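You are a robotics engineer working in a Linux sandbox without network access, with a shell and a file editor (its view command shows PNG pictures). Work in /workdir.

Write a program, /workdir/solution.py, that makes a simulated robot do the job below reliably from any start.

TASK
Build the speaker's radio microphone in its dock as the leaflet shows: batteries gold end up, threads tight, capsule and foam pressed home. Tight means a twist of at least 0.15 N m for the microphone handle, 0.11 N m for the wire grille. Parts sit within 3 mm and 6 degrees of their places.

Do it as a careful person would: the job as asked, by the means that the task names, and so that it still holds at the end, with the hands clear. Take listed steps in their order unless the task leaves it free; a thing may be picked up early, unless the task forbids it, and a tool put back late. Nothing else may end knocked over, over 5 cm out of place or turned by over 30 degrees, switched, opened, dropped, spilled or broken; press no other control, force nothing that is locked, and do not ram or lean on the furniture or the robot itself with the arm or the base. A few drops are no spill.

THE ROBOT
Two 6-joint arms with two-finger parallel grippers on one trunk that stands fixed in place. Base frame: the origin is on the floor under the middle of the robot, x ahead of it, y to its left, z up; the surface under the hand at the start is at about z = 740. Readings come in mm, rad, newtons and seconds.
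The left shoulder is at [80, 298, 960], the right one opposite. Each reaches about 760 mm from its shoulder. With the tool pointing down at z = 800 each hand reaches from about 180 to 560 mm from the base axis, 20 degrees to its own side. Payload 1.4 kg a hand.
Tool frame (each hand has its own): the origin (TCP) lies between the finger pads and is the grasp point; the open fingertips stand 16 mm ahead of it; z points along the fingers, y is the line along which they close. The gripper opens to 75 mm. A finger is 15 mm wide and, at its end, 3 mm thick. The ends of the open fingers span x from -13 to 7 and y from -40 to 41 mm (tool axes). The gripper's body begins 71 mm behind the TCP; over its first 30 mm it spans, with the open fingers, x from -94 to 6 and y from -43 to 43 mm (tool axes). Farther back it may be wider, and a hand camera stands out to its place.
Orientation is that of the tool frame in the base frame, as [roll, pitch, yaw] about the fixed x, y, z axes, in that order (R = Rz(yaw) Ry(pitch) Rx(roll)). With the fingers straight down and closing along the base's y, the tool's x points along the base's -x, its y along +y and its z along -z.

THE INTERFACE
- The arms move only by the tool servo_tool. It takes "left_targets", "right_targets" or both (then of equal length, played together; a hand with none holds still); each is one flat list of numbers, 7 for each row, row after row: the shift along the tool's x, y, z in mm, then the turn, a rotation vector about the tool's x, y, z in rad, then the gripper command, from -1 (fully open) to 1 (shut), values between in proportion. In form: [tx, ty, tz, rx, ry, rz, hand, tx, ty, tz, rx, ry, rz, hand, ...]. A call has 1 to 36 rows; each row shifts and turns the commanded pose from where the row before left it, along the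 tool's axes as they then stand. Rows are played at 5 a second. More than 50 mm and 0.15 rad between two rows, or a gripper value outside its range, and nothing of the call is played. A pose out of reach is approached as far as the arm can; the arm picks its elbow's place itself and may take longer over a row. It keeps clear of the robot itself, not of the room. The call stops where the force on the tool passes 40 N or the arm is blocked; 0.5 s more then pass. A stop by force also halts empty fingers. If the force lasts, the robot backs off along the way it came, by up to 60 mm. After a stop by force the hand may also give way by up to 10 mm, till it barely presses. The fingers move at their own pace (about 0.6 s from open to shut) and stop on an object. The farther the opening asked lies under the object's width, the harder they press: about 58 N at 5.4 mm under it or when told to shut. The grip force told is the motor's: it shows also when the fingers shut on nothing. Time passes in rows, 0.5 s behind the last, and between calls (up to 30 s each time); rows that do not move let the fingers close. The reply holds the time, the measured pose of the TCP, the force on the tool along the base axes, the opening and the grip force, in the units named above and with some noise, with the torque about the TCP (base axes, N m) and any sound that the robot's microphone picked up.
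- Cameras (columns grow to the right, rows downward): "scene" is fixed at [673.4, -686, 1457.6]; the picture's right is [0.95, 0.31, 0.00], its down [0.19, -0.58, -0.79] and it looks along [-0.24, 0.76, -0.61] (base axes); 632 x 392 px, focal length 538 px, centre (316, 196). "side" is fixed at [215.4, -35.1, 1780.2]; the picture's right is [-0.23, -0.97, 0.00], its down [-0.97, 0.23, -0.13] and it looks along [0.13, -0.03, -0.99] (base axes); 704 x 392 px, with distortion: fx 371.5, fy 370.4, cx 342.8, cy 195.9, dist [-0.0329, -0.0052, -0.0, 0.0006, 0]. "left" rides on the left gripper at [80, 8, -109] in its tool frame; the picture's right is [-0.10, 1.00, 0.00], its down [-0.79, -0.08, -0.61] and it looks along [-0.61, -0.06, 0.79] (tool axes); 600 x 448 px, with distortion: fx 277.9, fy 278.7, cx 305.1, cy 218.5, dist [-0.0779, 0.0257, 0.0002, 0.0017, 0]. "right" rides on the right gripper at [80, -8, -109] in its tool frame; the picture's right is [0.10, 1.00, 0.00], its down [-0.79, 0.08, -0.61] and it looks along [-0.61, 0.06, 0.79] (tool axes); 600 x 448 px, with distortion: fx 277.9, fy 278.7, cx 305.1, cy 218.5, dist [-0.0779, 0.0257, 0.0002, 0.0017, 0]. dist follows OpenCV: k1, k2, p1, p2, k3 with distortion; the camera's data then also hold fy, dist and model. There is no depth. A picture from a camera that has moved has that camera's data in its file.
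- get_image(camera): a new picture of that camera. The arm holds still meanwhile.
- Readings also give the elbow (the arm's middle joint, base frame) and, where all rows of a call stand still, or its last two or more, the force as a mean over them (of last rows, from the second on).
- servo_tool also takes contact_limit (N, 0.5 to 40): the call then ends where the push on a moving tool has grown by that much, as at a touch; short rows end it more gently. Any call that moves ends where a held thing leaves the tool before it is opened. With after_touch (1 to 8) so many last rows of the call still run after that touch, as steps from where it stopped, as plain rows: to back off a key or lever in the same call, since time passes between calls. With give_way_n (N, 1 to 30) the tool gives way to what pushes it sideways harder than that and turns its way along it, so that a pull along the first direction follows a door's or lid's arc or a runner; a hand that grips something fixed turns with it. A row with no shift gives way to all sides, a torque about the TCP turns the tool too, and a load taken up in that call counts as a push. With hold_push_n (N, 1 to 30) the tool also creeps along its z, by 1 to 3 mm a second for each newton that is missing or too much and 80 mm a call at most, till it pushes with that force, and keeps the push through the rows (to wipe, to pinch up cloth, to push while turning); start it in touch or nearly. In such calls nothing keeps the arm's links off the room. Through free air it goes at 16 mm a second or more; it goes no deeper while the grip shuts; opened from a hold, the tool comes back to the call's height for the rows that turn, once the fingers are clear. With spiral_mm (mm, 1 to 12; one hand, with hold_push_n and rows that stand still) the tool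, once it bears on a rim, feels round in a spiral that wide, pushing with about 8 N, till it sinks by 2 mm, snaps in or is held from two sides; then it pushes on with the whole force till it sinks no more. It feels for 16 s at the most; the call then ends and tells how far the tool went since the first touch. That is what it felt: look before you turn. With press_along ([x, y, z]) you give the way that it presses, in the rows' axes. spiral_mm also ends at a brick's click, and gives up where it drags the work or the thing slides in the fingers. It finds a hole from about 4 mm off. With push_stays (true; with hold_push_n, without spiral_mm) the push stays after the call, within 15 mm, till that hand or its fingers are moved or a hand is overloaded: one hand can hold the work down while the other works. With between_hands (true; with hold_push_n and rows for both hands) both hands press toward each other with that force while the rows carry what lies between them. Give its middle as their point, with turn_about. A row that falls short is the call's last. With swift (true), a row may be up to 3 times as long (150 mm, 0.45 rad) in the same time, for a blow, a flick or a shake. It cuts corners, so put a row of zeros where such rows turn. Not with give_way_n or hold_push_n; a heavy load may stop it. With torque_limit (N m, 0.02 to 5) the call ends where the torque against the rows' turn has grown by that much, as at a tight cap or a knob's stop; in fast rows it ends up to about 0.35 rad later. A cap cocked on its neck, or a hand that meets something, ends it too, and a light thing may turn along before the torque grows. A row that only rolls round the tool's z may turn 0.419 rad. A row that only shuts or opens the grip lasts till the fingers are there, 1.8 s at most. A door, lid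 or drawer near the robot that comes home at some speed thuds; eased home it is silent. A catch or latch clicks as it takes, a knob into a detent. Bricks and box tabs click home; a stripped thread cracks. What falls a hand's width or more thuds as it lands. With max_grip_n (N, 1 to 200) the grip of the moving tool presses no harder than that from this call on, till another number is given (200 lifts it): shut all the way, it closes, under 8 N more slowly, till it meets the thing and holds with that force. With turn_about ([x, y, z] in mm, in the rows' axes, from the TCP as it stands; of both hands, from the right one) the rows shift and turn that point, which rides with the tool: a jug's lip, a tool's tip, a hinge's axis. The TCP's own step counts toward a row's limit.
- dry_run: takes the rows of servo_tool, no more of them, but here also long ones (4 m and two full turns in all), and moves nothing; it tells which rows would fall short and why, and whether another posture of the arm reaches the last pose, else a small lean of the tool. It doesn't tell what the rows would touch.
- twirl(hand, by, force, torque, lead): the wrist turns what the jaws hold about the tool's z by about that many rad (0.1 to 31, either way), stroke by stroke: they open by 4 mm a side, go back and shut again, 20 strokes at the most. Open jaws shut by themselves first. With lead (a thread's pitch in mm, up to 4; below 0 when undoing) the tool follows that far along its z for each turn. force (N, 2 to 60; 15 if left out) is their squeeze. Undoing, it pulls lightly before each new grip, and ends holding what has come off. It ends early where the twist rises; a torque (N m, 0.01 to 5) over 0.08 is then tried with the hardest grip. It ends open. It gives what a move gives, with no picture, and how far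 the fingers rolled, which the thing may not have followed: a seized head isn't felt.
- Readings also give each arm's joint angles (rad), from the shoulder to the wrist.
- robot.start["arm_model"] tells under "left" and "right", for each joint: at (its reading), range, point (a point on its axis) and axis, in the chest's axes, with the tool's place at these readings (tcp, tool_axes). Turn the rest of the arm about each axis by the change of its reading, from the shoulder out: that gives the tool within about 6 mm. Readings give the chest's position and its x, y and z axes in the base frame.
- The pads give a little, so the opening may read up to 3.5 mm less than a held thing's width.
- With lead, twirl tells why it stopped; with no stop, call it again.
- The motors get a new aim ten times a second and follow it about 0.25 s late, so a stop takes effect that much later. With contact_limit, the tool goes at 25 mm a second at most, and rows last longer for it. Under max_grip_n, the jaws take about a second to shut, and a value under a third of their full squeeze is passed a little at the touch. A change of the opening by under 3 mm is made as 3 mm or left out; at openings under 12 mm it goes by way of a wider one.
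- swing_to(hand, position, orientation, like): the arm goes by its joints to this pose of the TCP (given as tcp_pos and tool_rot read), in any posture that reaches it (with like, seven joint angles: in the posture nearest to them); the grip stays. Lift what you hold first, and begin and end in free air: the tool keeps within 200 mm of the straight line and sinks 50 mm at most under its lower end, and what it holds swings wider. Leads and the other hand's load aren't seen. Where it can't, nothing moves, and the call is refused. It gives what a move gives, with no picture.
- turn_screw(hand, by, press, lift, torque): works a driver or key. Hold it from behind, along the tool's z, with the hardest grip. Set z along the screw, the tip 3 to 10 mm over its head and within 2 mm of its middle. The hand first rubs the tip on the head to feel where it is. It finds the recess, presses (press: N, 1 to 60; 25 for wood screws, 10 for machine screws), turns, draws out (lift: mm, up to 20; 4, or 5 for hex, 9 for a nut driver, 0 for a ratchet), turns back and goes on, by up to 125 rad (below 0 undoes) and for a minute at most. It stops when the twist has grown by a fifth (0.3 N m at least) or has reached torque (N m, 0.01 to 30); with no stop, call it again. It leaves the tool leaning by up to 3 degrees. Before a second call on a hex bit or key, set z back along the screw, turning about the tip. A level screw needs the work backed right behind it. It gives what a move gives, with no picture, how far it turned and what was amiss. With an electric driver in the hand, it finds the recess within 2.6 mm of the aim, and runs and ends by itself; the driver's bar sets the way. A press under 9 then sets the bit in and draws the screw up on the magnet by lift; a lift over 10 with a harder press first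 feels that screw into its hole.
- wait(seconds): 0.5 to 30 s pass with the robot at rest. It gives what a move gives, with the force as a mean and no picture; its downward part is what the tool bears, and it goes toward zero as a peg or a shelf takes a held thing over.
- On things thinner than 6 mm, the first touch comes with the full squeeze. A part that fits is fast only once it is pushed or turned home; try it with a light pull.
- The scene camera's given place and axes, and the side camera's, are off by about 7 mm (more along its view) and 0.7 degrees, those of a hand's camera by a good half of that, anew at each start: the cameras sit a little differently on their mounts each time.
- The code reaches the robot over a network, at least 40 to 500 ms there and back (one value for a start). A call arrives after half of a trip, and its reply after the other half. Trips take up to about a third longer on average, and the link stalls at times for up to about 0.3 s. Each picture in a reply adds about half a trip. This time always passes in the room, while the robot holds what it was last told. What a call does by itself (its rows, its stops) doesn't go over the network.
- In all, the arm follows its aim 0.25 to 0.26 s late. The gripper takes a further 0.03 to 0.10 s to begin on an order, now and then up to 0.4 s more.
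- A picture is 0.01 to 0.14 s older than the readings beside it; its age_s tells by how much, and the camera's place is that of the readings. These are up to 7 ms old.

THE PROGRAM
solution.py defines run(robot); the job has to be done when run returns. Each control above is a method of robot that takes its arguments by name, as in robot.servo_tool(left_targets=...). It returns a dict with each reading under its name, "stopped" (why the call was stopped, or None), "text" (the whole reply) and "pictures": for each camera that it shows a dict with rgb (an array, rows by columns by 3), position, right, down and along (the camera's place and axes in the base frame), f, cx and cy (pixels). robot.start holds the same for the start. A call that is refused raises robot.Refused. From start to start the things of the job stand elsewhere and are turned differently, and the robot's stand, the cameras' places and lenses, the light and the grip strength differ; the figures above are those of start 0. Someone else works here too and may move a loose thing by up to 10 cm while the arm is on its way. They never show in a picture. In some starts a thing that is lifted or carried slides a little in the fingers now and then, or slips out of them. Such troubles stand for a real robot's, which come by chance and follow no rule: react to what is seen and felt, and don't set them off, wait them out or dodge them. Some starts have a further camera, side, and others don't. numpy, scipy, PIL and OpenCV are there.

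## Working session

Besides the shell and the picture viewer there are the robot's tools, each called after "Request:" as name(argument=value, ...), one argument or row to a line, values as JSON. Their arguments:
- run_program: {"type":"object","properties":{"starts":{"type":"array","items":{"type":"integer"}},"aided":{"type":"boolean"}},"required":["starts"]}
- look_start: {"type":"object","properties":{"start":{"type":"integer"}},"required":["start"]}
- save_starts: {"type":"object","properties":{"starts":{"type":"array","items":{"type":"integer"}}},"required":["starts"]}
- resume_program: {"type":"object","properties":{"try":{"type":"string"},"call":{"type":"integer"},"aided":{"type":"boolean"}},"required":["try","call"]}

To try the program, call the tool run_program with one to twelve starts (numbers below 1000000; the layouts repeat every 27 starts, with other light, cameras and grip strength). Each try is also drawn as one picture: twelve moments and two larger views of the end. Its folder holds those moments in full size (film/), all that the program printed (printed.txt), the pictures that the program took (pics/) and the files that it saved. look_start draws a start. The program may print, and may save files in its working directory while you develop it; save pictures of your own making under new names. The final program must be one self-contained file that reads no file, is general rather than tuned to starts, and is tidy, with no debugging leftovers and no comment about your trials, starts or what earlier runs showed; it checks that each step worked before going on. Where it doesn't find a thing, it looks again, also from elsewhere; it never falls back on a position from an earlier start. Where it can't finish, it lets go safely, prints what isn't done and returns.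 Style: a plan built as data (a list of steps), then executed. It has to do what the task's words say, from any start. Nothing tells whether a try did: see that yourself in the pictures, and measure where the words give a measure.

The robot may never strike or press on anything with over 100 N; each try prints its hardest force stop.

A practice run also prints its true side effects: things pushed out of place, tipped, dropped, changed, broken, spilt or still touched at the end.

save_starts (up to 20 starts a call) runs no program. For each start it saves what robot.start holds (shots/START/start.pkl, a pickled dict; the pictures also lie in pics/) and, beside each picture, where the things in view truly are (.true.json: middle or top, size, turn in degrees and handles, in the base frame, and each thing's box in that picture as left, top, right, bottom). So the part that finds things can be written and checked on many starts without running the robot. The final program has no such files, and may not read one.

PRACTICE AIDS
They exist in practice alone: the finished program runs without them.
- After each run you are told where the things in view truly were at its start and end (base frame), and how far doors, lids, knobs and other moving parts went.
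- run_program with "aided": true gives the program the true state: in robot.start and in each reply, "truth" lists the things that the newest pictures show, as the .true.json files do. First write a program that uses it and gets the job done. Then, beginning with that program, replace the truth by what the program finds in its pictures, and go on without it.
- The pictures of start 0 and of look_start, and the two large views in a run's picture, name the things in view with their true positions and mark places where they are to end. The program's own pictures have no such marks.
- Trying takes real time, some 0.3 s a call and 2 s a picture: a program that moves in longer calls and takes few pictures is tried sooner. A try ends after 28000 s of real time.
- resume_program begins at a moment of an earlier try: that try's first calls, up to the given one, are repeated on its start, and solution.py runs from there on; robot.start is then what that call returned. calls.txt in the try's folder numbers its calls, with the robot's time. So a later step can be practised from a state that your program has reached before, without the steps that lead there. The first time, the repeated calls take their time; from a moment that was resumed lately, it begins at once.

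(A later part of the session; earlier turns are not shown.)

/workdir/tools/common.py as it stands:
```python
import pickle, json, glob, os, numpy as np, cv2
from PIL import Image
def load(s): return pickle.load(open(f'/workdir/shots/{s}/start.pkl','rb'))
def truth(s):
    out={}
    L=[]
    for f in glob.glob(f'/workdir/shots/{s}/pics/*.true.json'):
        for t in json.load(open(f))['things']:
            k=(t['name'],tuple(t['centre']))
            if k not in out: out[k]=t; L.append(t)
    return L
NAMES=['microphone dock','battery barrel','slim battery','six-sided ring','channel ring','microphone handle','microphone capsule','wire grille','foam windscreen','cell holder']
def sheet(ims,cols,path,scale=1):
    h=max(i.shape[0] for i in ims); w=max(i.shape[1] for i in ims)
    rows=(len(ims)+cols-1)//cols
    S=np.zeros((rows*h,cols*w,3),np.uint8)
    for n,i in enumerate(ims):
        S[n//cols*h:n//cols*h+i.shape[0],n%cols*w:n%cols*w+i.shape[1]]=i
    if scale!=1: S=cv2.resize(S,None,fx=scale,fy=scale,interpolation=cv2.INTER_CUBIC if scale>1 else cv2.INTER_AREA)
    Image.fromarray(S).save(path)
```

```bash
cd /workdir; python3 -c "
import sys; sys.path.insert(0,'tools')
from common import *
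for k in range(3):
  sheet([load(s)['pictures']['scene']['rgb'] for s in range(9*k,9*k+9)],3,f'view/sc{k}.png')
  sheet([load(s)['pictures']['side']['rgb'] for s in range(9*k,9*k+9)],3,f'view/si{k}.png')
print([('side' in load(s)['pictures']) for s in range(40)])
"; sed -n 130,400p view/all.txt
```

```text
[True, True, True, True, True, True, True, True, True, True, True, True, True, True, True, True, True, True, True, True, True, True, True, True, True, True, True, True, True, True, True, True, True, True, True, True, True, True, True, True]
    battery barrel [205.0, 133.0, 778.0] [36.0, 36.0, 77.0] 121.0 0 [740.0, 817.0]
    slim battery [350.0, 70.0, 765.0] [14.0, 14.0, 50.0] -169.0 0 [740.0, 790.0]
    slim battery [248.0, -79.0, 765.0] [14.0, 14.0, 50.0] 34.0 0 [740.0, 790.0]
    six-sided ring [449.0, 149.0, 744.0] [44.0, 51.0, 9.0] 70.0 0 [740.0, 749.0]
    channel ring [339.0, 22.0, 744.0] [40.0, 40.0, 9.0] -4.0 0 [740.0, 749.0]
    microphone handle [410.0, -97.0, 760.0] [40.0, 40.0, 105.0] 178.0 89 [739.0, 780.0]
    microphone capsule [232.0, -34.0, 751.0] [23.0, 23.0, 33.0] 65.0 90 [740.0, 763.0]
    wire grille [461.0, -20.0, 766.0] [49.0, 49.0, 52.0] -146.0 0 [740.0, 792.0]
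    foam windscreen [271.0, -176.0, 763.0] [59.0, 59.0, 46.0] 86.0 0 [740.0, 786.0]
    cell holder [298.0, 213.0, 753.0] [150.0, 60.0, 26.0] -90.0 0 [740.0, 766.0]
    other {'pizza box wall top', 'pizza box front wall', 'folded blue t-shirt', 'pizza box inner wall'}
--- 11 [] [314.4, 240.3, 1028.8] [292.4, -412.8, 1001.1] [-0.0, 0.1, 960.0]
    microphone dock [527.0, 61.0, 755.0] [112.0, 112.0, 30.0] 102.0 0 [740.0, 770.0]
    battery barrel [471.0, 237.0, 778.0] [36.0, 36.0, 77.0] 107.0 0 [740.0, 817.0]
    slim battery [313.0, 234.0, 765.0] [14.0, 14.0, 50.0] 42.0 0 [740.0, 790.0]
    slim battery [312.0, 175.0, 765.0] [14.0, 14.0, 50.0] -11.0 0 [740.0, 790.0]
    six-sided ring [492.0, 329.0, 744.0] [44.0, 51.0, 9.0] -27.0 0 [740.0, 749.0]
    channel ring [575.0, -56.0, 744.0] [40.0, 40.0, 9.0] -11.0 0 [740.0, 749.0]
    microphone handle [354.0, 59.0, 760.0] [40.0, 40.0, 105.0] -26.0 89 [739.0, 780.0]
    microphone capsule [638.0, -224.0, 751.0] [23.0, 23.0, 33.0] -116.0 90 [740.0, 763.0]
    wire grille [480.0, -125.0, 766.0] [49.0, 49.0, 52.0] 127.0 0 [740.0, 792.0]
    foam windscreen [615.0, -132.0, 763.0] [59.0, 59.0, 46.0] -90.0 0 [740.0, 786.0]
    cell holder [398.0, 213.0, 753.0] [150.0, 60.0, 26.0] -90.0 0 [740.0, 766.0]
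    other {'pizza box wall top', 'folded blue t-shirt', 'pizza box inner wall', 'pizza box left front ear'}
--- 12 [] [304.8, 139.1, 962.7] [258.8, -467.0, 959.2] [0.2, -0.1, 959.9]
    microphone dock [342.0, -58.0, 755.0] [112.0, 112.0, 30.0] 110.0 0 [740.0, 770.0]
    battery barrel [311.0, 130.0, 778.0] [36.0, 36.0, 77.0] -52.0 0 [740.0, 817.0]
    slim battery [483.0, -138.0, 765.0] [14.0, 14.0, 50.0] 104.0 0 [740.0, 790.0]
    slim battery [520.0, -113.0, 765.0] [14.0, 14.0, 50.0] 78.0 0 [740.0, 790.0]
    six-sided ring [551.0, 45.0, 744.0] [44.0, 51.0, 9.0] 132.0 0 [740.0, 749.0]
    channel ring [472.0, 53.0, 744.0] [40.0, 40.0, 9.0] 50.0 0 [740.0, 749.0]
    microphone handle [343.0, 207.0, 760.0] [40.0, 40.0, 105.0] -171.0 89 [739.0, 780.0]
    microphone capsule [475.0, -209.0, 751.0] [23.0, 23.0, 33.0] -87.0 90 [740.0, 763.0]
    wire grille [464.0, -45.0, 766.0] [49.0, 49.0, 52.0] -30.0 0 [740.0, 792.0]
    foam windscreen [466.0, -271.0, 763.0] [59.0, 59.0, 46.0] 89.0 0 [740.0, 786.0]
    cell holder [398.0, 113.0, 753.0] [150.0, 60.0, 26.0] -90.0 0 [740.0, 766.0]
    other {'pizza box wall top', 'folded blue t-shirt', 'pizza box inner wall', 'pizza box left front ear'}
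--- 13 [] [263.4, 464.7, 1016.3] [310.2, -120.5, 962.6] [0.1, 0.1, 959.9]
    microphone dock [436.0, 36.0, 755.0] [112.0, 112.0, 30.0] -4.0 0 [740.0, 770.0]
    battery barrel [544.0, 294.0, 778.0] [36.0, 36.0, 77.0] 21.0 0 [740.0, 817.0]
    slim battery [421.0, -84.0, 765.0] [14.0, 14.0, 50.0] 83.0 0 [740.0, 790.0]
    slim battery [459.0, 160.0, 765.0] [14.0, 14.0, 50.0] -98.0 0 [740.0, 790.0]
    six-sided ring [519.0, 165.0, 744.0] [44.0, 51.0, 9.0] 103.0 0 [740.0, 749.0]
    channel ring [569.0, 72.0, 744.0] [40.0, 40.0, 9.0] -25.0 0 [740.0, 749.0]
    microphone handle [289.0, 28.0, 760.0] [40.0, 40.0, 105.0] 134.0 89 [739.0, 780.0]
    microphone capsule [419.0, -183.0, 751.0] [23.0, 23.0, 33.0] 4.0 90 [740.0, 763.0]
    wire grille [359.0, -166.0, 766.0] [49.0, 49.0, 52.0] 0.0 0 [740.0, 792.0]
    foam windscreen [557.0, -78.0, 763.0] [59.0, 59.0, 46.0] -92.0 0 [740.0, 786.0]
    other {'pizza box front wall', 'capsule holder', 'pizza box wall top', 'pizza box inner wall', 'pizza box left side', 'pizza box left front ear'}
--- 14 [] [229.4, 496.2, 999.8] [259.5, -80.7, 1006.1] [-0.2, -0.0, 959.9]
    microphone dock [428.0, 79.0, 755.0] [112.0, 112.0, 30.0] -97.0 0 [740.0, 770.0]
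    battery barrel [264.0, 299.0, 778.0] [36.0, 36.0, 77.0] -68.0 0 [740.0, 817.0]
    slim battery [328.0, 88.0, 765.0] [14.0, 14.0, 50.0] 150.0 0 [740.0, 790.0]
    slim battery [520.0, 209.0, 765.0] [14.0, 14.0, 50.0] 127.0 0 [740.0, 790.0]
    six-sided ring [568.0, 48.0, 744.0] [44.0, 51.0, 9.0] 33.0 0 [740.0, 749.0]
    channel ring [444.0, 208.0, 744.0] [40.0, 40.0, 9.0] 21.0 0 [740.0, 749.0]
    microphone handle [253.0, 205.0, 760.0] [40.0, 40.0, 105.0] -56.0 89 [739.0, 780.0]
    microphone capsule [253.0, 78.0, 751.0] [23.0, 23.0, 33.0] 48.0 90 [740.0, 763.0]
    wire grille [538.0, -42.0, 766.0] [49.0, 49.0, 52.0] 152.0 0 [740.0, 792.0]
    foam windscreen [364.0, -127.0, 763.0] [59.0, 59.0, 46.0] 67.0 0 [740.0, 786.0]
    other {'pizza box front wall', 'capsule holder', 'pizza box wall top', 'pizza box inner wall', 'pizza box left side', 'pizza box left front ear'}
--- 15 [] [306.3, 250.8, 961.8] [300.2, -394.7, 960.3] [-0.1, 0.1, 960.0]
    microphone dock [512.0, 185.0, 755.0] [112.0, 112.0, 30.0] -1.0 0 [740.0, 770.0]
    battery barrel [412.0, 172.0, 778.0] [36.0, 36.0, 77.0] -118.0 0 [740.0, 817.0]
    slim battery [290.0, 81.0, 765.0] [14.0, 14.0, 50.0] -83.0 0 [740.0, 790.0]
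    slim battery [518.0, -125.0, 765.0] [14.0, 14.0, 50.0] 143.0 0 [740.0, 790.0]
    six-sided ring [570.0, 314.0, 744.0] [44.0, 51.0, 9.0] 82.0 0 [740.0, 749.0]
    channel ring [397.0, 79.0, 744.0] [40.0, 40.0, 9.0] -73.0 0 [740.0, 749.0]
    microphone handle [307.0, 142.0, 760.0] [40.0, 40.0, 105.0] -180.0 89 [739.0, 780.0]
    microphone capsule [474.0, 53.0, 751.0] [23.0, 23.0, 33.0] 159.0 90 [740.0, 763.0]
    wire grille [361.0, -106.0, 766.0] [49.0, 49.0, 52.0] 119.0 0 [740.0, 792.0]
    foam windscreen [256.0, 16.0, 763.0] [59.0, 59.0, 46.0] 58.0 0 [740.0, 786.0]
    cell holder [348.0, 263.0, 753.0] [150.0, 60.0, 26.0] -90.0 0 [740.0, 766.0]
    other {'pizza box wall top', 'capsule holder', 'folded blue t-shirt', 'pizza box inner wall'}
--- 16 [] [311.2, 118.7, 962.9] [299.9, -143.4, 1023.2] [0.1, -0.0, 960.0]
    microphone dock [402.0, -94.0, 755.0] [112.0, 112.0, 30.0] -11.0 0 [740.0, 770.0]
    battery barrel [198.0, -29.0, 778.0] [36.0, 36.0, 77.0] -150.0 0 [740.0, 817.0]
    slim battery [522.0, -6.0, 765.0] [14.0, 14.0, 50.0] -92.0 0 [740.0, 790.0]
    slim battery [232.0, 73.0, 765.0] [14.0, 14.0, 50.0] 179.0 0 [740.0, 790.0]
    six-sided ring [446.0, 54.0, 744.0] [44.0, 51.0, 9.0] 48.0 0 [740.0, 749.0]
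    channel ring [412.0, -331.0, 744.0] [40.0, 40.0, 9.0] 156.0 0 [740.0, 749.0]
    microphone handle [440.0, 183.0, 760.0] [40.0, 40.0, 105.0] -128.0 89 [739.0, 780.0]
    microphone capsule [501.0, -88.0, 751.0] [23.0, 23.0, 33.0] -113.0 90 [740.0, 763.0]
    wire grille [266.0, -120.0, 766.0] [49.0, 49.0, 52.0] -41.0 0 [740.0, 792.0]
    foam windscreen [495.0, -253.0, 763.0] [59.0, 59.0, 46.0] 103.0 0 [740.0, 786.0]
    cell holder [298.0, 63.0, 753.0] [150.0, 60.0, 26.0] -90.0 0 [740.0, 766.0]
    other {'pizza box front wall', 'capsule holder', 'pizza box wall top', 'pizza box inner wall', 'pizza box left front ear'}
--- 17 [] [300.5, 147.5, 994.3] [259.0, -469.9, 1008.6] [0.1, -0.1, 960.1]
    microphone dock [431.0, 7.0, 755.0] [112.0, 112.0, 30.0] -120.0 0 [740.0, 770.0]
    battery barrel [390.0, 184.0, 778.0] [36.0, 36.0, 77.0] 163.0 0 [740.0, 817.0]
    slim battery [394.0, 295.0, 765.0] [14.0, 14.0, 50.0] -128.0 0 [740.0, 790.0]
    slim battery [252.0, 0.0, 765.0] [14.0, 14.0, 50.0] 10.0 0 [740.0, 790.0]
    six-sided ring [530.0, -154.0, 744.0] [44.0, 51.0, 9.0] 179.0 0 [740.0, 749.0]
    channel ring [311.0, -303.0, 744.0] [40.0, 40.0, 9.0] 78.0 0 [740.0, 749.0]
    microphone handle [254.0, -71.0, 760.0] [40.0, 40.0, 105.0] 7.0 89 [739.0, 780.0]
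    microphone capsule [420.0, -277.0, 751.0] [23.0, 23.0, 33.0] 145.0 90 [740.0, 763.0]
    wire grille [370.0, -150.0, 766.0] [49.0, 49.0, 52.0] 10.0 0 [740.0, 792.0]
    foam windscreen [506.0, -254.0, 763.0] [59.0, 59.0, 46.0] 58.0 0 [740.0, 786.0]
    cell holder [298.0, 113.0, 753.0] [150.0, 60.0, 26.0] -90.0 0 [740.0, 766.0]
    other {'pizza box wall top', 'pizza box front wall', 'folded blue t-shirt', 'pizza box inner wall'}
--- 18 [] [351.9, 180.2, 961.9] [269.4, -48.7, 1004.5] [-0.0, -0.0, 960.0]
    microphone dock [423.0, -42.0, 755.0] [112.0, 112.0, 30.0] -104.0 0 [740.0, 770.0]
    battery barrel [474.0, 227.0, 778.0] [36.0, 36.0, 77.0] -46.0 0 [740.0, 817.0]
    slim battery [376.0, 194.0, 765.0] [14.0, 14.0, 50.0] 176.0 0 [740.0, 790.0]
    slim battery [332.0, 195.0, 765.0] [14.0, 14.0, 50.0] 125.0 0 [740.0, 790.0]
    six-sided ring [418.0, 116.0, 744.0] [44.0, 51.0, 9.0] -5.0 0 [740.0, 749.0]
    channel ring [381.0, -188.0, 744.0] [40.0, 40.0, 9.0] -143.0 0 [740.0, 749.0]
    microphone handle [211.0, 166.0, 760.0] [40.0, 40.0, 105.0] 14.0 89 [739.0, 780.0]
    microphone capsule [406.0, -269.0, 751.0] [23.0, 23.0, 33.0] 71.0 90 [740.0, 763.0]
    wire grille [255.0, -59.0, 766.0] [49.0, 49.0, 52.0] 8.0 0 [740.0, 792.0]
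    foam windscreen [318.0, -277.0, 763.0] [59.0, 59.0, 46.0] 139.0 0 [740.0, 786.0]
    cell holder [298.0, 113.0, 753.0] [150.0, 60.0, 26.0] -90.0 0 [740.0, 766.0]
    other {'pizza box front wall', 'capsule holder', 'pizza box right front ear', 'pizza box wall top', 'pizza box inner wall'}
--- 19 [] [316.6, 231.2, 1010.8] [287.4, -423.1, 996.6] [-0.0, 0.3, 960.0]
    microphone dock [529.0, -2.0, 755.0] [112.0, 112.0, 30.0] -2.0 0 [740.0, 770.0]
    battery barrel [380.0, -10.0, 778.0] [36.0, 36.0, 77.0] 95.0 0 [740.0, 817.0]
    slim battery [505.0, 248.0, 765.0] [14.0, 14.0, 50.0] -31.0 0 [740.0, 790.0]
    slim battery [628.0, 52.0, 765.0] [14.0, 14.0, 50.0] 107.0 0 [740.0, 790.0]
    six-sided ring [319.0, 235.0, 744.0] [44.0, 51.0, 9.0] 111.0 0 [740.0, 749.0]
    channel ring [562.0, -253.0, 744.0] [40.0, 40.0, 9.0] 9.0 0 [740.0, 749.0]
    microphone handle [529.0, 120.0, 760.0] [40.0, 40.0, 105.0] -114.0 89 [739.0, 780.0]
    microphone capsule [436.0, -14.0, 751.0] [23.0, 23.0, 33.0] -121.0 90 [740.0, 763.0]
    wire grille [645.0, -41.0, 766.0] [49.0, 49.0, 52.0] 80.0 0 [740.0, 792.0]
    foam windscreen [320.0, -134.0, 763.0] [59.0, 59.0, 46.0] 68.0 0 [740.0, 786.0]
    cell holder [398.0, 163.0, 753.0] [150.0, 60.0, 26.0] -90.0 0 [740.0, 766.0]
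    other {'pizza box wall top', 'folded blue t-shirt', 'pizza box inner wall', 'pizza box left front ear'}
--- 20 [] [345.0, 190.6, 962.7] [308.6, -123.2, 962.6] [-0.1, 0.0, 960.0]
    microphone dock [435.0, -2.0, 755.0] [112.0, 112.0, 30.0] 96.0 0 [740.0, 770.0]
    battery barrel [197.0, 308.0, 778.0] [36.0, 36.0, 77.0] -24.0 0 [740.0, 817.0]
    slim battery [316.0, 57.0, 765.0] [14.0, 14.0, 50.0] 98.0 0 [740.0, 790.0]
    slim battery [240.0, -33.0, 765.0] [14.0, 14.0, 50.0] -139.0 0 [740.0, 790.0]
    six-sided ring [216.0, 35.0, 744.0] [44.0, 51.0, 9.0] 139.0 0 [740.0, 749.0]
    channel ring [524.0, 161.0, 744.0] [40.0, 40.0, 9.0] 85.0 0 [740.0, 749.0]
    microphone handle [434.0, 156.0, 760.0] [40.0, 40.0, 105.0] -60.0 89 [739.0, 780.0]
    microphone capsule [392.0, -133.0, 751.0] [23.0, 23.0, 33.0] -175.0 90 [740.0, 763.0]
    wire grille [475.0, -122.0, 766.0] [49.0, 49.0, 52.0] 94.0 0 [740.0, 792.0]
    foam windscreen [272.0, -206.0, 763.0] [59.0, 59.0, 46.0] -4.0 0 [740.0, 786.0]
    cell holder [298.0, 163.0, 753.0] [150.0, 60.0, 26.0] -90.0 0 [740.0, 766.0]
    other {'pizza box front wall', 'capsule holder', 'pizza box right front ear', 'pizza box wall top', 'pizza box inner wall'}
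--- 21 [] [338.0, 200.2, 962.6] [286.8, -423.5, 960.0] [0.0, 0.1, 960.1]
    microphone dock [379.0, 42.0, 755.0] [112.0, 112.0, 30.0] -69.0 0 [740.0, 770.0]
    battery barrel [607.0, 252.0, 778.0] [36.0, 36.0, 77.0] -173.0 0 [740.0, 817.0]
    slim battery [421.0, 361.0, 765.0] [14.0, 14.0, 50.0] 99.0 0 [740.0, 790.0]
    slim battery [552.0, 226.0, 765.0] [14.0, 14.0, 50.0] -120.0 0 [740.0, 790.0]
    six-sided ring [623.0, 31.0, 744.0] [44.0, 51.0, 9.0] -124.0 0 [740.0, 749.0]
    channel ring [529.0, -135.0, 744.0] [40.0, 40.0, 9.0] -93.0 0 [740.0, 749.0]
    microphone handle [522.0, 125.0, 760.0] [40.0, 40.0, 105.0] 90.0 89 [739.0, 780.0]
    microphone capsule [571.0, 23.0, 751.0] [23.0, 23.0, 33.0] 179.0 90 [740.0, 763.0]
    wire grille [318.0, -119.0, 766.0] [49.0, 49.0, 52.0] 168.0 0 [740.0, 792.0]
    foam windscreen [504.0, -1.0, 763.0] [59.0, 59.0, 46.0] 174.0 0 [740.0, 786.0]
    cell holder [398.0, 213.0, 753.0] [150.0, 60.0, 26.0] -90.0 0 [740.0, 766.0]
    other {'pizza box wall top', 'capsule holder', 'folded blue t-shirt', 'pizza box inner wall'}
--- 22 [] [302.4, 139.2, 961.0] [301.1, -143.5, 995.6] [-0.1, 0.1, 959.9]
    microphone dock [384.0, -56.0, 755.0] [112.0, 112.0, 30.0] -87.0 0 [740.0, 770.0]
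    battery barrel [543.0, 89.0, 778.0] [36.0, 36.0, 77.0] -146.0 0 [740.0, 817.0]
    slim battery [253.0, 39.0, 765.0] [14.0, 14.0, 50.0] -123.0 0 [740.0, 790.0]
    slim battery [429.0, 73.0, 765.0] [14.0, 14.0, 50.0] 47.0 0 [740.0, 790.0]
    six-sided ring [314.0, 277.0, 744.0] [44.0, 51.0, 9.0] 94.0 0 [740.0, 749.0]
    channel ring [577.0, -224.0, 744.0] [40.0, 40.0, 9.0] -29.0 0 [740.0, 749.0]
    microphone handle [535.0, -32.0, 760.0] [40.0, 40.0, 105.0] 99.0 89 [739.0, 780.0]
    microphone capsule [279.0, -49.0, 751.0] [23.0, 23.0, 33.0] -45.0 90 [740.0, 763.0]
    wire grille [490.0, -260.0, 766.0] [49.0, 49.0, 52.0] -51.0 0 [740.0, 792.0]
    foam windscreen [485.0, -176.0, 763.0] [59.0, 59.0, 46.0] 170.0 0 [740.0, 786.0]
    cell holder [348.0, 113.0, 753.0] [150.0, 60.0, 26.0] -90.0 0 [740.0, 766.0]
    other {'pizza box front wall', 'capsule holder', 'pizza box wall top', 'pizza box inner wall', 'pizza box left front ear'}
--- 23 [] [301.7, 144.3, 962.4] [333.0, -209.7, 962.3] [0.1, 0.1, 960.0]
    microphone dock [385.0, -111.0, 755.0] [112.0, 112.0, 30.0] -19.0 0 [740.0, 770.0]
    battery barrel [315.0, 93.0, 778.0] [36.0, 36.0, 77.0] -136.0 0 [740.0, 817.0]
    slim battery [297.0, 36.0, 765.0] [14.0, 14.0, 50.0] 80.0 0 [740.0, 790.0]
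    slim battery [376.0, 178.0, 765.0] [14.0, 14.0, 50.0] -41.0 0 [740.0, 790.0]
    six-sided ring [507.0, 139.0, 744.0] [44.0, 51.0, 9.0] 38.0 0 [740.0, 749.0]
    channel ring [519.0, -59.0, 744.0] [40.0, 40.0, 9.0] 171.0 0 [740.0, 749.0]
    microphone handle [534.0, 10.0, 760.0] [40.0, 40.0, 105.0] -63.0 89 [739.0, 780.0]
    microphone capsule [534.0, -244.0, 751.0] [23.0, 23.0, 33.0] -26.0 90 [740.0, 763.0]
    wire grille [557.0, -130.0, 766.0] [49.0, 49.0, 52.0] -136.0 0 [740.0, 792.0]
    foam windscreen [385.0, -299.0, 763.0] [59.0, 59.0, 46.0] -169.0 0 [740.0, 786.0]
    cell holder [398.0, 63.0, 753.0] [150.0, 60.0, 26.0] -90.0 0 [740.0, 766.0]
    other {'pizza box front wall', 'capsule holder', 'pizza box wall top', 'pizza box inner wall', 'pizza box left front ear'}
--- 24 [] [250.2, 105.3, 1015.7] [322.9, -82.1, 962.8] [-0.1, 0.0, 959.7]
    microphone dock [238.0, -2.0, 755.0] [112.0, 112.0, 30.0] -160.0 0 [740.0, 770.0]
    battery barrel [453.0, 15.0, 778.0] [36.0, 36.0, 77.0] 179.0 0 [740.0, 817.0]
    slim battery [499.0, -13.0, 765.0] [14.0, 14.0, 50.0] 155.0 0 [740.0, 790.0]
    slim battery [379.0, -236.0, 765.0] [14.0, 14.0, 50.0] -147.0 0 [740.0, 790.0]
    six-sided ring [472.0, 120.0, 744.0] [44.0, 51.0, 9.0] 15.0 0 [740.0, 749.0]
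    channel ring [598.0, -239.0, 744.0] [40.0, 40.0, 9.0] -142.0 0 [740.0, 749.0]
    microphone handle [383.0, 237.0, 760.0] [40.0, 40.0, 105.0] 77.0 89 [739.0, 780.0]
    microphone capsule [208.0, 122.0, 751.0] [23.0, 23.0, 33.0] 138.0 90 [740.0, 763.0]
    wire grille [202.0, -175.0, 766.0] [49.0, 49.0, 52.0] 152.0 0 [740.0, 792.0]
    foam windscreen [449.0, -112.0, 763.0] [59.0, 59.0, 46.0] 58.0 0 [740.0, 786.0]
    cell holder [298.0, 163.0, 753.0] [150.0, 60.0, 26.0] -90.0 0 [740.0, 766.0]
    other {'folded blue t-shirt', 'leaflet', 'capsule holder', 'pizza box wall top', 'pizza box inner wall'}
--- 25 [] [334.6, 208.2, 962.8] [281.1, -437.8, 960.5] [0.1, -0.1, 959.9]
    microphone dock [637.0, 71.0, 755.0] [112.0, 112.0, 30.0] 81.0 0 [740.0, 770.0]
    battery barrel [641.0, 229.0, 778.0] [36.0, 36.0, 77.0] -134.0 0 [740.0, 817.0]
    slim battery [356.0, -40.0, 765.0] [14.0, 14.0, 50.0] 48.0 0 [740.0, 790.0]
    slim battery [387.0, 12.0, 765.0] [14.0, 14.0, 50.0] 86.0 0 [740.0, 790.0]
    six-sided ring [487.0, 257.0, 744.0] [44.0, 51.0, 9.0] -8.0 0 [740.0, 749.0]
    channel ring [572.0, -198.0, 744.0] [40.0, 40.0, 9.0] 130.0 0 [740.0, 749.0]
    microphone handle [531.0, 124.0, 760.0] [40.0, 40.0, 105.0] 91.0 89 [739.0, 780.0]
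    microphone capsule [376.0, -161.0, 751.0] [23.0, 23.0, 33.0] -6.0 90 [740.0, 763.0]
    wire grille [476.0, -88.0, 766.0] [49.0, 49.0, 52.0] -44.0 0 [740.0, 792.0]
    foam windscreen [482.0, -254.0, 763.0] [59.0, 59.0, 46.0] 112.0 0 [740.0, 786.0]
    cell holder [448.0, 113.0, 753.0] [150.0, 60.0, 26.0] -90.0 0 [740.0, 766.0]
    other {'pizza box wall top', 'folded blue t-shirt', 'pizza box inner wall', 'pizza box left front ear'}
--- 26 [] [329.8, 216.4, 994.7] [284.5, -433.4, 959.2] [0.0, 0.0, 959.9]
    microphone dock [531.0, 158.0, 755.0] [112.0, 112.0, 30.0] -73.0 0 [740.0, 770.0]
    battery barrel [461.0, 275.0, 778.0] [36.0, 36.0, 77.0] -89.0 0 [740.0, 817.0]
    slim battery [486.0, -38.0, 765.0] [14.0, 14.0, 50.0] -100.0 0 [740.0, 790.0]
    slim battery [468.0, 323.0, 765.0] [14.0, 14.0, 50.0] -32.0 0 [740.0, 790.0]
    six-sided ring [313.0, 176.0, 744.0] [44.0, 51.0, 9.0] -121.0 0 [740.0, 749.0]
    channel ring [321.0, -82.0, 744.0] [40.0, 40.0, 9.0] 46.0 0 [740.0, 749.0]
    microphone handle [524.0, -119.0, 760.0] [40.0, 40.0, 105.0] -89.0 89 [739.0, 780.0]
    microphone capsule [428.0, -176.0, 751.0] [23.0, 23.0, 33.0] -125.0 90 [740.0, 763.0]
    wire grille [363.0, 64.0, 766.0] [49.0, 49.0, 52.0] -173.0 0 [740.0, 792.0]
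    foam windscreen [330.0, -169.0, 763.0] [59.0, 59.0, 46.0] 160.0 0 [740.0, 786.0]
    cell holder [398.0, 213.0, 753.0] [150.0, 60.0, 26.0] -90.0 0 [740.0, 766.0]
    other {'pizza box wall top', 'capsule holder', 'folded blue t-shirt', 'pizza box inner wall'}
--- 27 [] [321.7, 269.6, 1021.9] [323.3, -86.1, 963.0] [-0.0, 0.0, 959.9]
    microphone dock [540.0, 181.0, 755.0] [112.0, 112.0, 30.0] -76.0 0 [740.0, 770.0]
    battery barrel [540.0, 29.0, 778.0] [36.0, 36.0, 77.0] 96.0 0 [740.0, 817.0]
    slim battery [343.0, -102.0, 765.0] [14.0, 14.0, 50.0] -70.0 0 [740.0, 790.0]
    slim battery [450.0, 1.0, 765.0] [14.0, 14.0, 50.0] -135.0 0 [740.0, 790.0]
    six-sided ring [479.0, 61.0, 744.0] [44.0, 51.0, 9.0] -8.0 0 [740.0, 749.0]
    channel ring [532.0, -68.0, 744.0] [40.0, 40.0, 9.0] -72.0 0 [740.0, 749.0]
    microphone handle [303.0, 207.0, 760.0] [40.0, 40.0, 105.0] -19.0 89 [739.0, 780.0]
    microphone capsule [517.0, -128.0, 751.0] [23.0, 23.0, 33.0] -98.0 90 [740.0, 763.0]
    wire grille [310.0, 60.0, 766.0] [49.0, 49.0, 52.0] -78.0 0 [740.0, 792.0]
    foam windscreen [322.0, -190.0, 763.0] [59.0, 59.0, 46.0] -180.0 0 [740.0, 786.0]
    cell holder [398.0, 213.0, 753.0] [150.0, 60.0, 26.0] -90.0 0 [740.0, 766.0]
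    other {'pizza box front wall', 'capsule holder', 'pizza box wall top', 'pizza box inner wall', 'pizza box left front ear'}
--- 28 [] [298.0, 405.5, 984.4] [358.9, -336.5, 962.3] [-0.1, -0.1, 960.1]
    microphone dock [669.0, -142.0, 755.0] [112.0, 112.0, 30.0] -149.0 0 [740.0, 770.0]
    battery barrel [555.0, 180.0, 778.0] [36.0, 36.0, 77.0] -165.0 0 [740.0, 817.0]
    slim battery [394.0, -258.0, 765.0] [14.0, 14.0, 50.0] 100.0 0 [740.0, 790.0]
    slim battery [550.0, -275.0, 765.0] [14.0, 14.0, 50.0] 34.0 0 [740.0, 790.0]
    six-sided ring [649.0, 67.0, 744.0] [44.0, 51.0, 9.0] -90.0 0 [740.0, 749.0]
    channel ring [514.0, -145.0, 744.0] [40.0, 40.0, 9.0] 77.0 0 [740.0, 749.0]
    microphone handle [438.0, -104.0, 760.0] [40.0, 40.0, 105.0] 70.0 89 [739.0, 780.0]
    microphone capsule [419.0, 59.0, 751.0] [23.0, 23.0, 33.0] 176.0 90 [740.0, 763.0]
    wire grille [496.0, -307.0, 766.0] [49.0, 49.0, 52.0] 2.0 0 [740.0, 792.0]
    foam windscreen [681.0, -325.0, 763.0] [59.0, 59.0, 46.0] -81.0 0 [740.0, 786.0]
    other {'pizza box front wall', 'capsule holder', 'pizza box left back ear', 'pizza box wall top', 'pizza box left side', 'pizza box left front ear'}
--- 29 [] [305.8, 132.3, 961.4] [354.1, -172.8, 961.7] [-0.0, -0.0, 960.1]
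    microphone dock [537.0, 32.0, 755.0] [112.0, 112.0, 30.0] -91.0 0 [740.0, 770.0]
    battery barrel [578.0, 260.0, 778.0] [36.0, 36.0, 77.0] -24.0 0 [740.0, 817.0]
    slim battery [567.0, 140.0, 765.0] [14.0, 14.0, 50.0] 146.0 0 [740.0, 790.0]
    slim battery [375.0, 132.0, 765.0] [14.0, 14.0, 50.0] 78.0 0 [740.0, 790.0]
    six-sided ring [522.0, -103.0, 744.0] [44.0, 51.0, 9.0] -81.0 0 [740.0, 749.0]
    channel ring [397.0, -170.0, 744.0] [40.0, 40.0, 9.0] 46.0 0 [740.0, 749.0]
    microphone handle [403.0, 45.0, 760.0] [40.0, 40.0, 105.0] 26.0 89 [739.0, 780.0]
    microphone capsule [652.0, 73.0, 751.0] [23.0, 23.0, 33.0] -160.0 90 [740.0, 763.0]
    wire grille [376.0, -88.0, 766.0] [49.0, 49.0, 52.0] 79.0 0 [740.0, 792.0]
    foam windscreen [625.0, -82.0, 763.0] [59.0, 59.0, 46.0] 50.0 0 [740.0, 786.0]
    cell holder [448.0, 213.0, 753.0] [150.0, 60.0, 26.0] -90.0 0 [740.0, 766.0]
    other {'capsule holder', 'folded blue t-shirt', 'pizza box inner wall'}
--- 30 [] [282.4, 428.5, 959.6] [317.9, -235.4, 1009.1] [-0.0, -0.0, 960.1]
    microphone dock [453.0, -104.0, 755.0] [112.0, 112.0, 30.0] -95.0 0 [740.0, 770.0]
    battery barrel [524.0, 99.0, 778.0] [36.0, 36.0, 77.0] -72.0 0 [740.0, 817.0]
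    slim battery [306.0, -145.0, 765.0] [14.0, 14.0, 50.0] 48.0 0 [740.0, 790.0]
    slim battery [333.0, 187.0, 765.0] [14.0, 14.0, 50.0] 20.0 0 [740.0, 790.0]
    six-sided ring [552.0, 178.0, 744.0] [44.0, 51.0, 9.0] 111.0 0 [740.0, 749.0]
    channel ring [614.0, 73.0, 744.0] [40.0, 40.0, 9.0] -170.0 0 [740.0, 749.0]
    microphone handle [318.0, -66.0, 760.0] [40.0, 40.0, 105.0] 19.0 89 [739.0, 780.0]
    microphone capsule [510.0, 30.0, 751.0] [23.0, 23.0, 33.0] -73.0 90 [740.0, 763.0]
    wire grille [621.0, -174.0, 766.0] [49.0, 49.0, 52.0] -179.0 0 [740.0, 792.0]
    foam windscreen [495.0, -268.0, 763.0] [59.0, 59.0, 46.0] -55.0 0 [740.0, 786.0]
    other {'pizza box front wall', 'capsule holder', 'pizza box wall top', 'pizza box', 'pizza box left side', 'pizza box left front ear'}
--- 31 [] [308.1, 245.5, 1003.2] [271.4, -11.8, 963.2] [0.2, -0.1, 960.0]
    microphone dock [445.0, 105.0, 755.0] [112.0, 112.0, 30.0] 48.0 0 [740.0, 770.0]
    battery barrel [373.0, 247.0, 778.0] [36.0, 36.0, 77.0] 11.0 0 [740.0, 817.0]
    slim battery [241.0, 347.0, 765.0] [14.0, 14.0, 50.0] 112.0 0 [740.0, 790.0]
```

View /workdir/view/sc0.png

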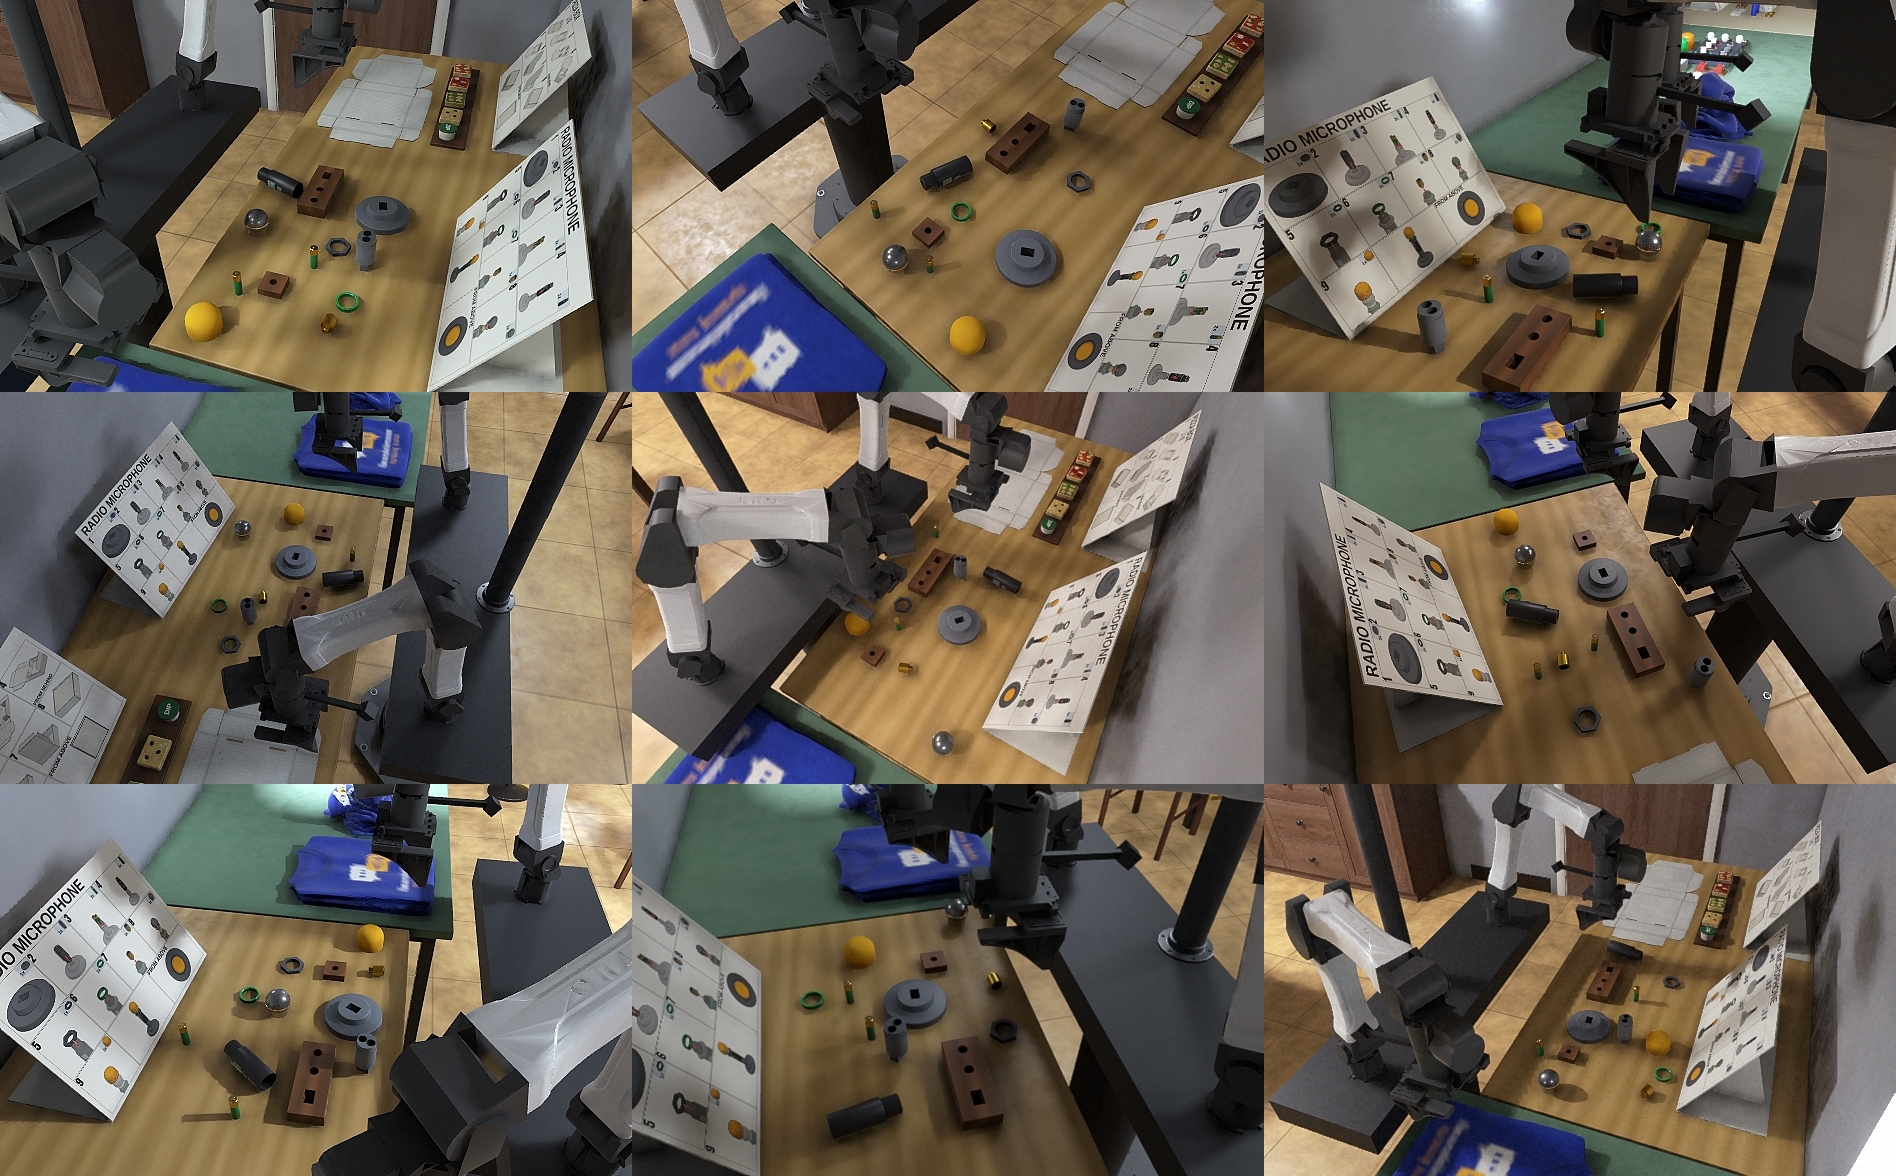

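View /workdir/view/si0.png

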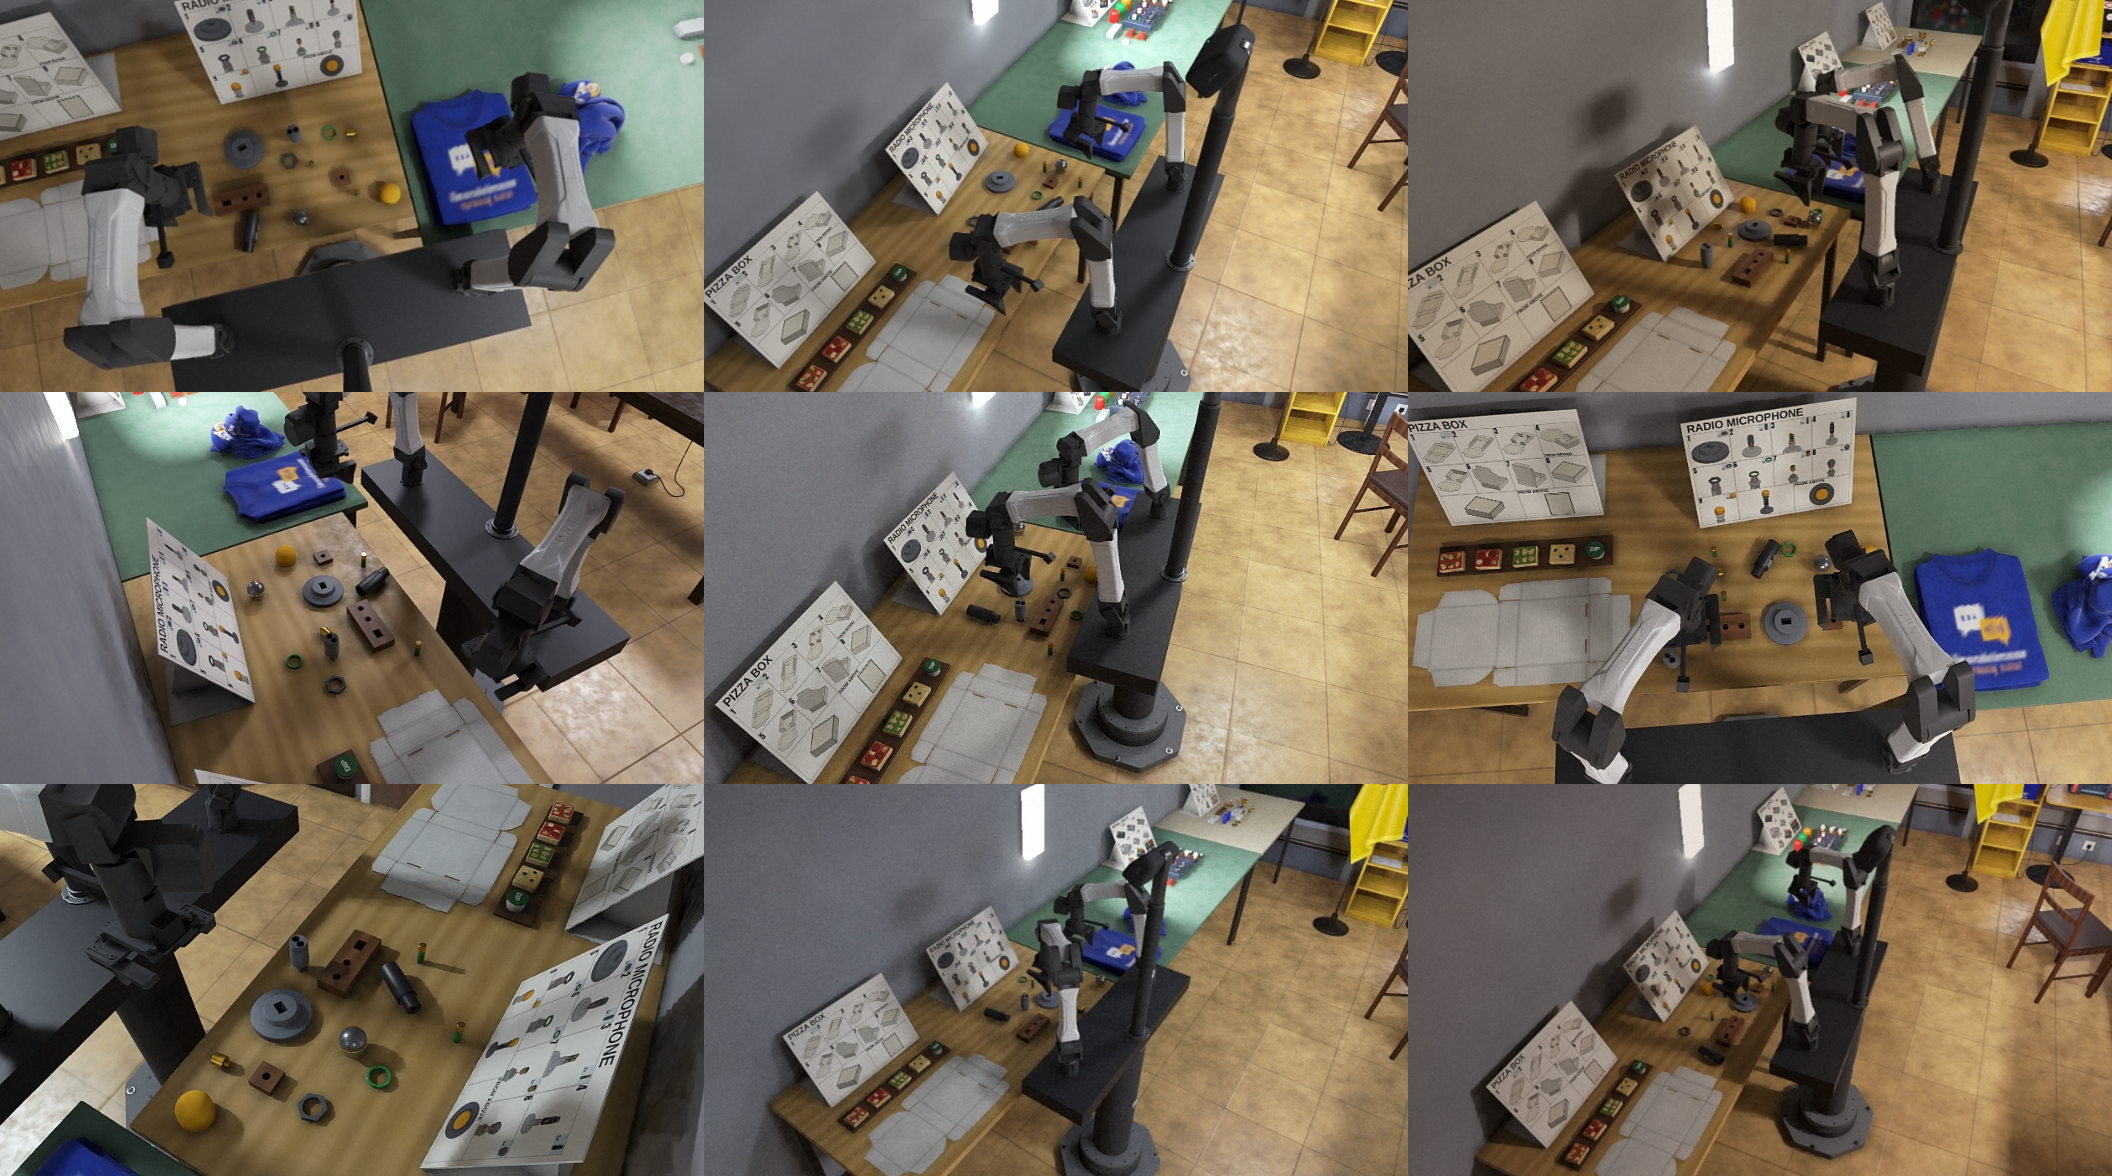

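```bash
cd /workdir
cat > solution.py <<'E'
import numpy as np
from scipy.spatial.transform import Rotation as Rot
def pose(r,h):
    return np.array(r[h+'_tcp_pos'],float), Rot.from_euler('xyz',r[h+'_tool_rot']).as_matrix()
def rows(p0,R0,p1,R1,g,step=40,ang=0.13):
    rv=Rot.from_matrix(R0.T@R1).as_rotvec()
    n=int(max(1,np.ceil(np.linalg.norm(p1-p0)/step),np.ceil(np.linalg.norm(rv)/ang)))
    out=[];R=R0
    for i in range(n):
        out+=list(R.T@(p1-p0)/n)+list(rv/n)+[g]
        R=R@Rot.from_rotvec(rv/n).as_matrix()
    return [float(x) for x in out]
DOWN=np.diag([-1.,1,-1])
def run(robot):
    r=robot.start
    print([k for k in dir(robot) if not k.startswith('_')])
    print(r.get('truth'))
    h='left'
    p,R=pose(r,h)
    def go(p1,R1,g=-1,**k):
        nonlocal p,R
        p1=np.array(p1,float)
        r=robot.servo_tool(**{h+'_targets':rows(p,R,p1,R1,g)},**k)
        q,Q=pose(r,h)
        print('cmd',p1,'err',(q-p1).round(1),np.degrees(Rot.from_matrix(Q@R1.T).as_rotvec()).round(2),r['time'],r[h+'_force'],r['stopped'],list(r['pictures']))
        p,R=p1,R1
        return r
    r=go(p,R); print(r['text'])
    r=go(p,R)
    r=go(p,R)
    r=go([400,100,950],DOWN)
    r=go(p,R)
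    r=go(p,R)
    for d in ([1,0,0],)*6+([-1,0,0],)*6+([0,1,0],)*6+([0,-1,0],)*6+([0,0,1],)*6+([0,0,-1],)*6:
        go(p+np.array(d),R)
    Ry=lambda a: Rot.from_euler('y',a,degrees=True).as_matrix()
    r=go([560,60,960],Ry(-20)@DOWN)
    r=robot.get_image(camera='left'); print(r['text'])
    r=go([620,60,940],Ry(-30)@DOWN)
    r=robot.get_image(camera='left')
    r=go([620,-60,940],Ry(-30)@DOWN)
    r=robot.get_image(camera='left')
    r=go([560,0,940],Ry(-45)@DOWN)
    r=robot.get_image(camera='left')
    r=robot.get_image(camera='scene')
E
```

```text
(no output)
```

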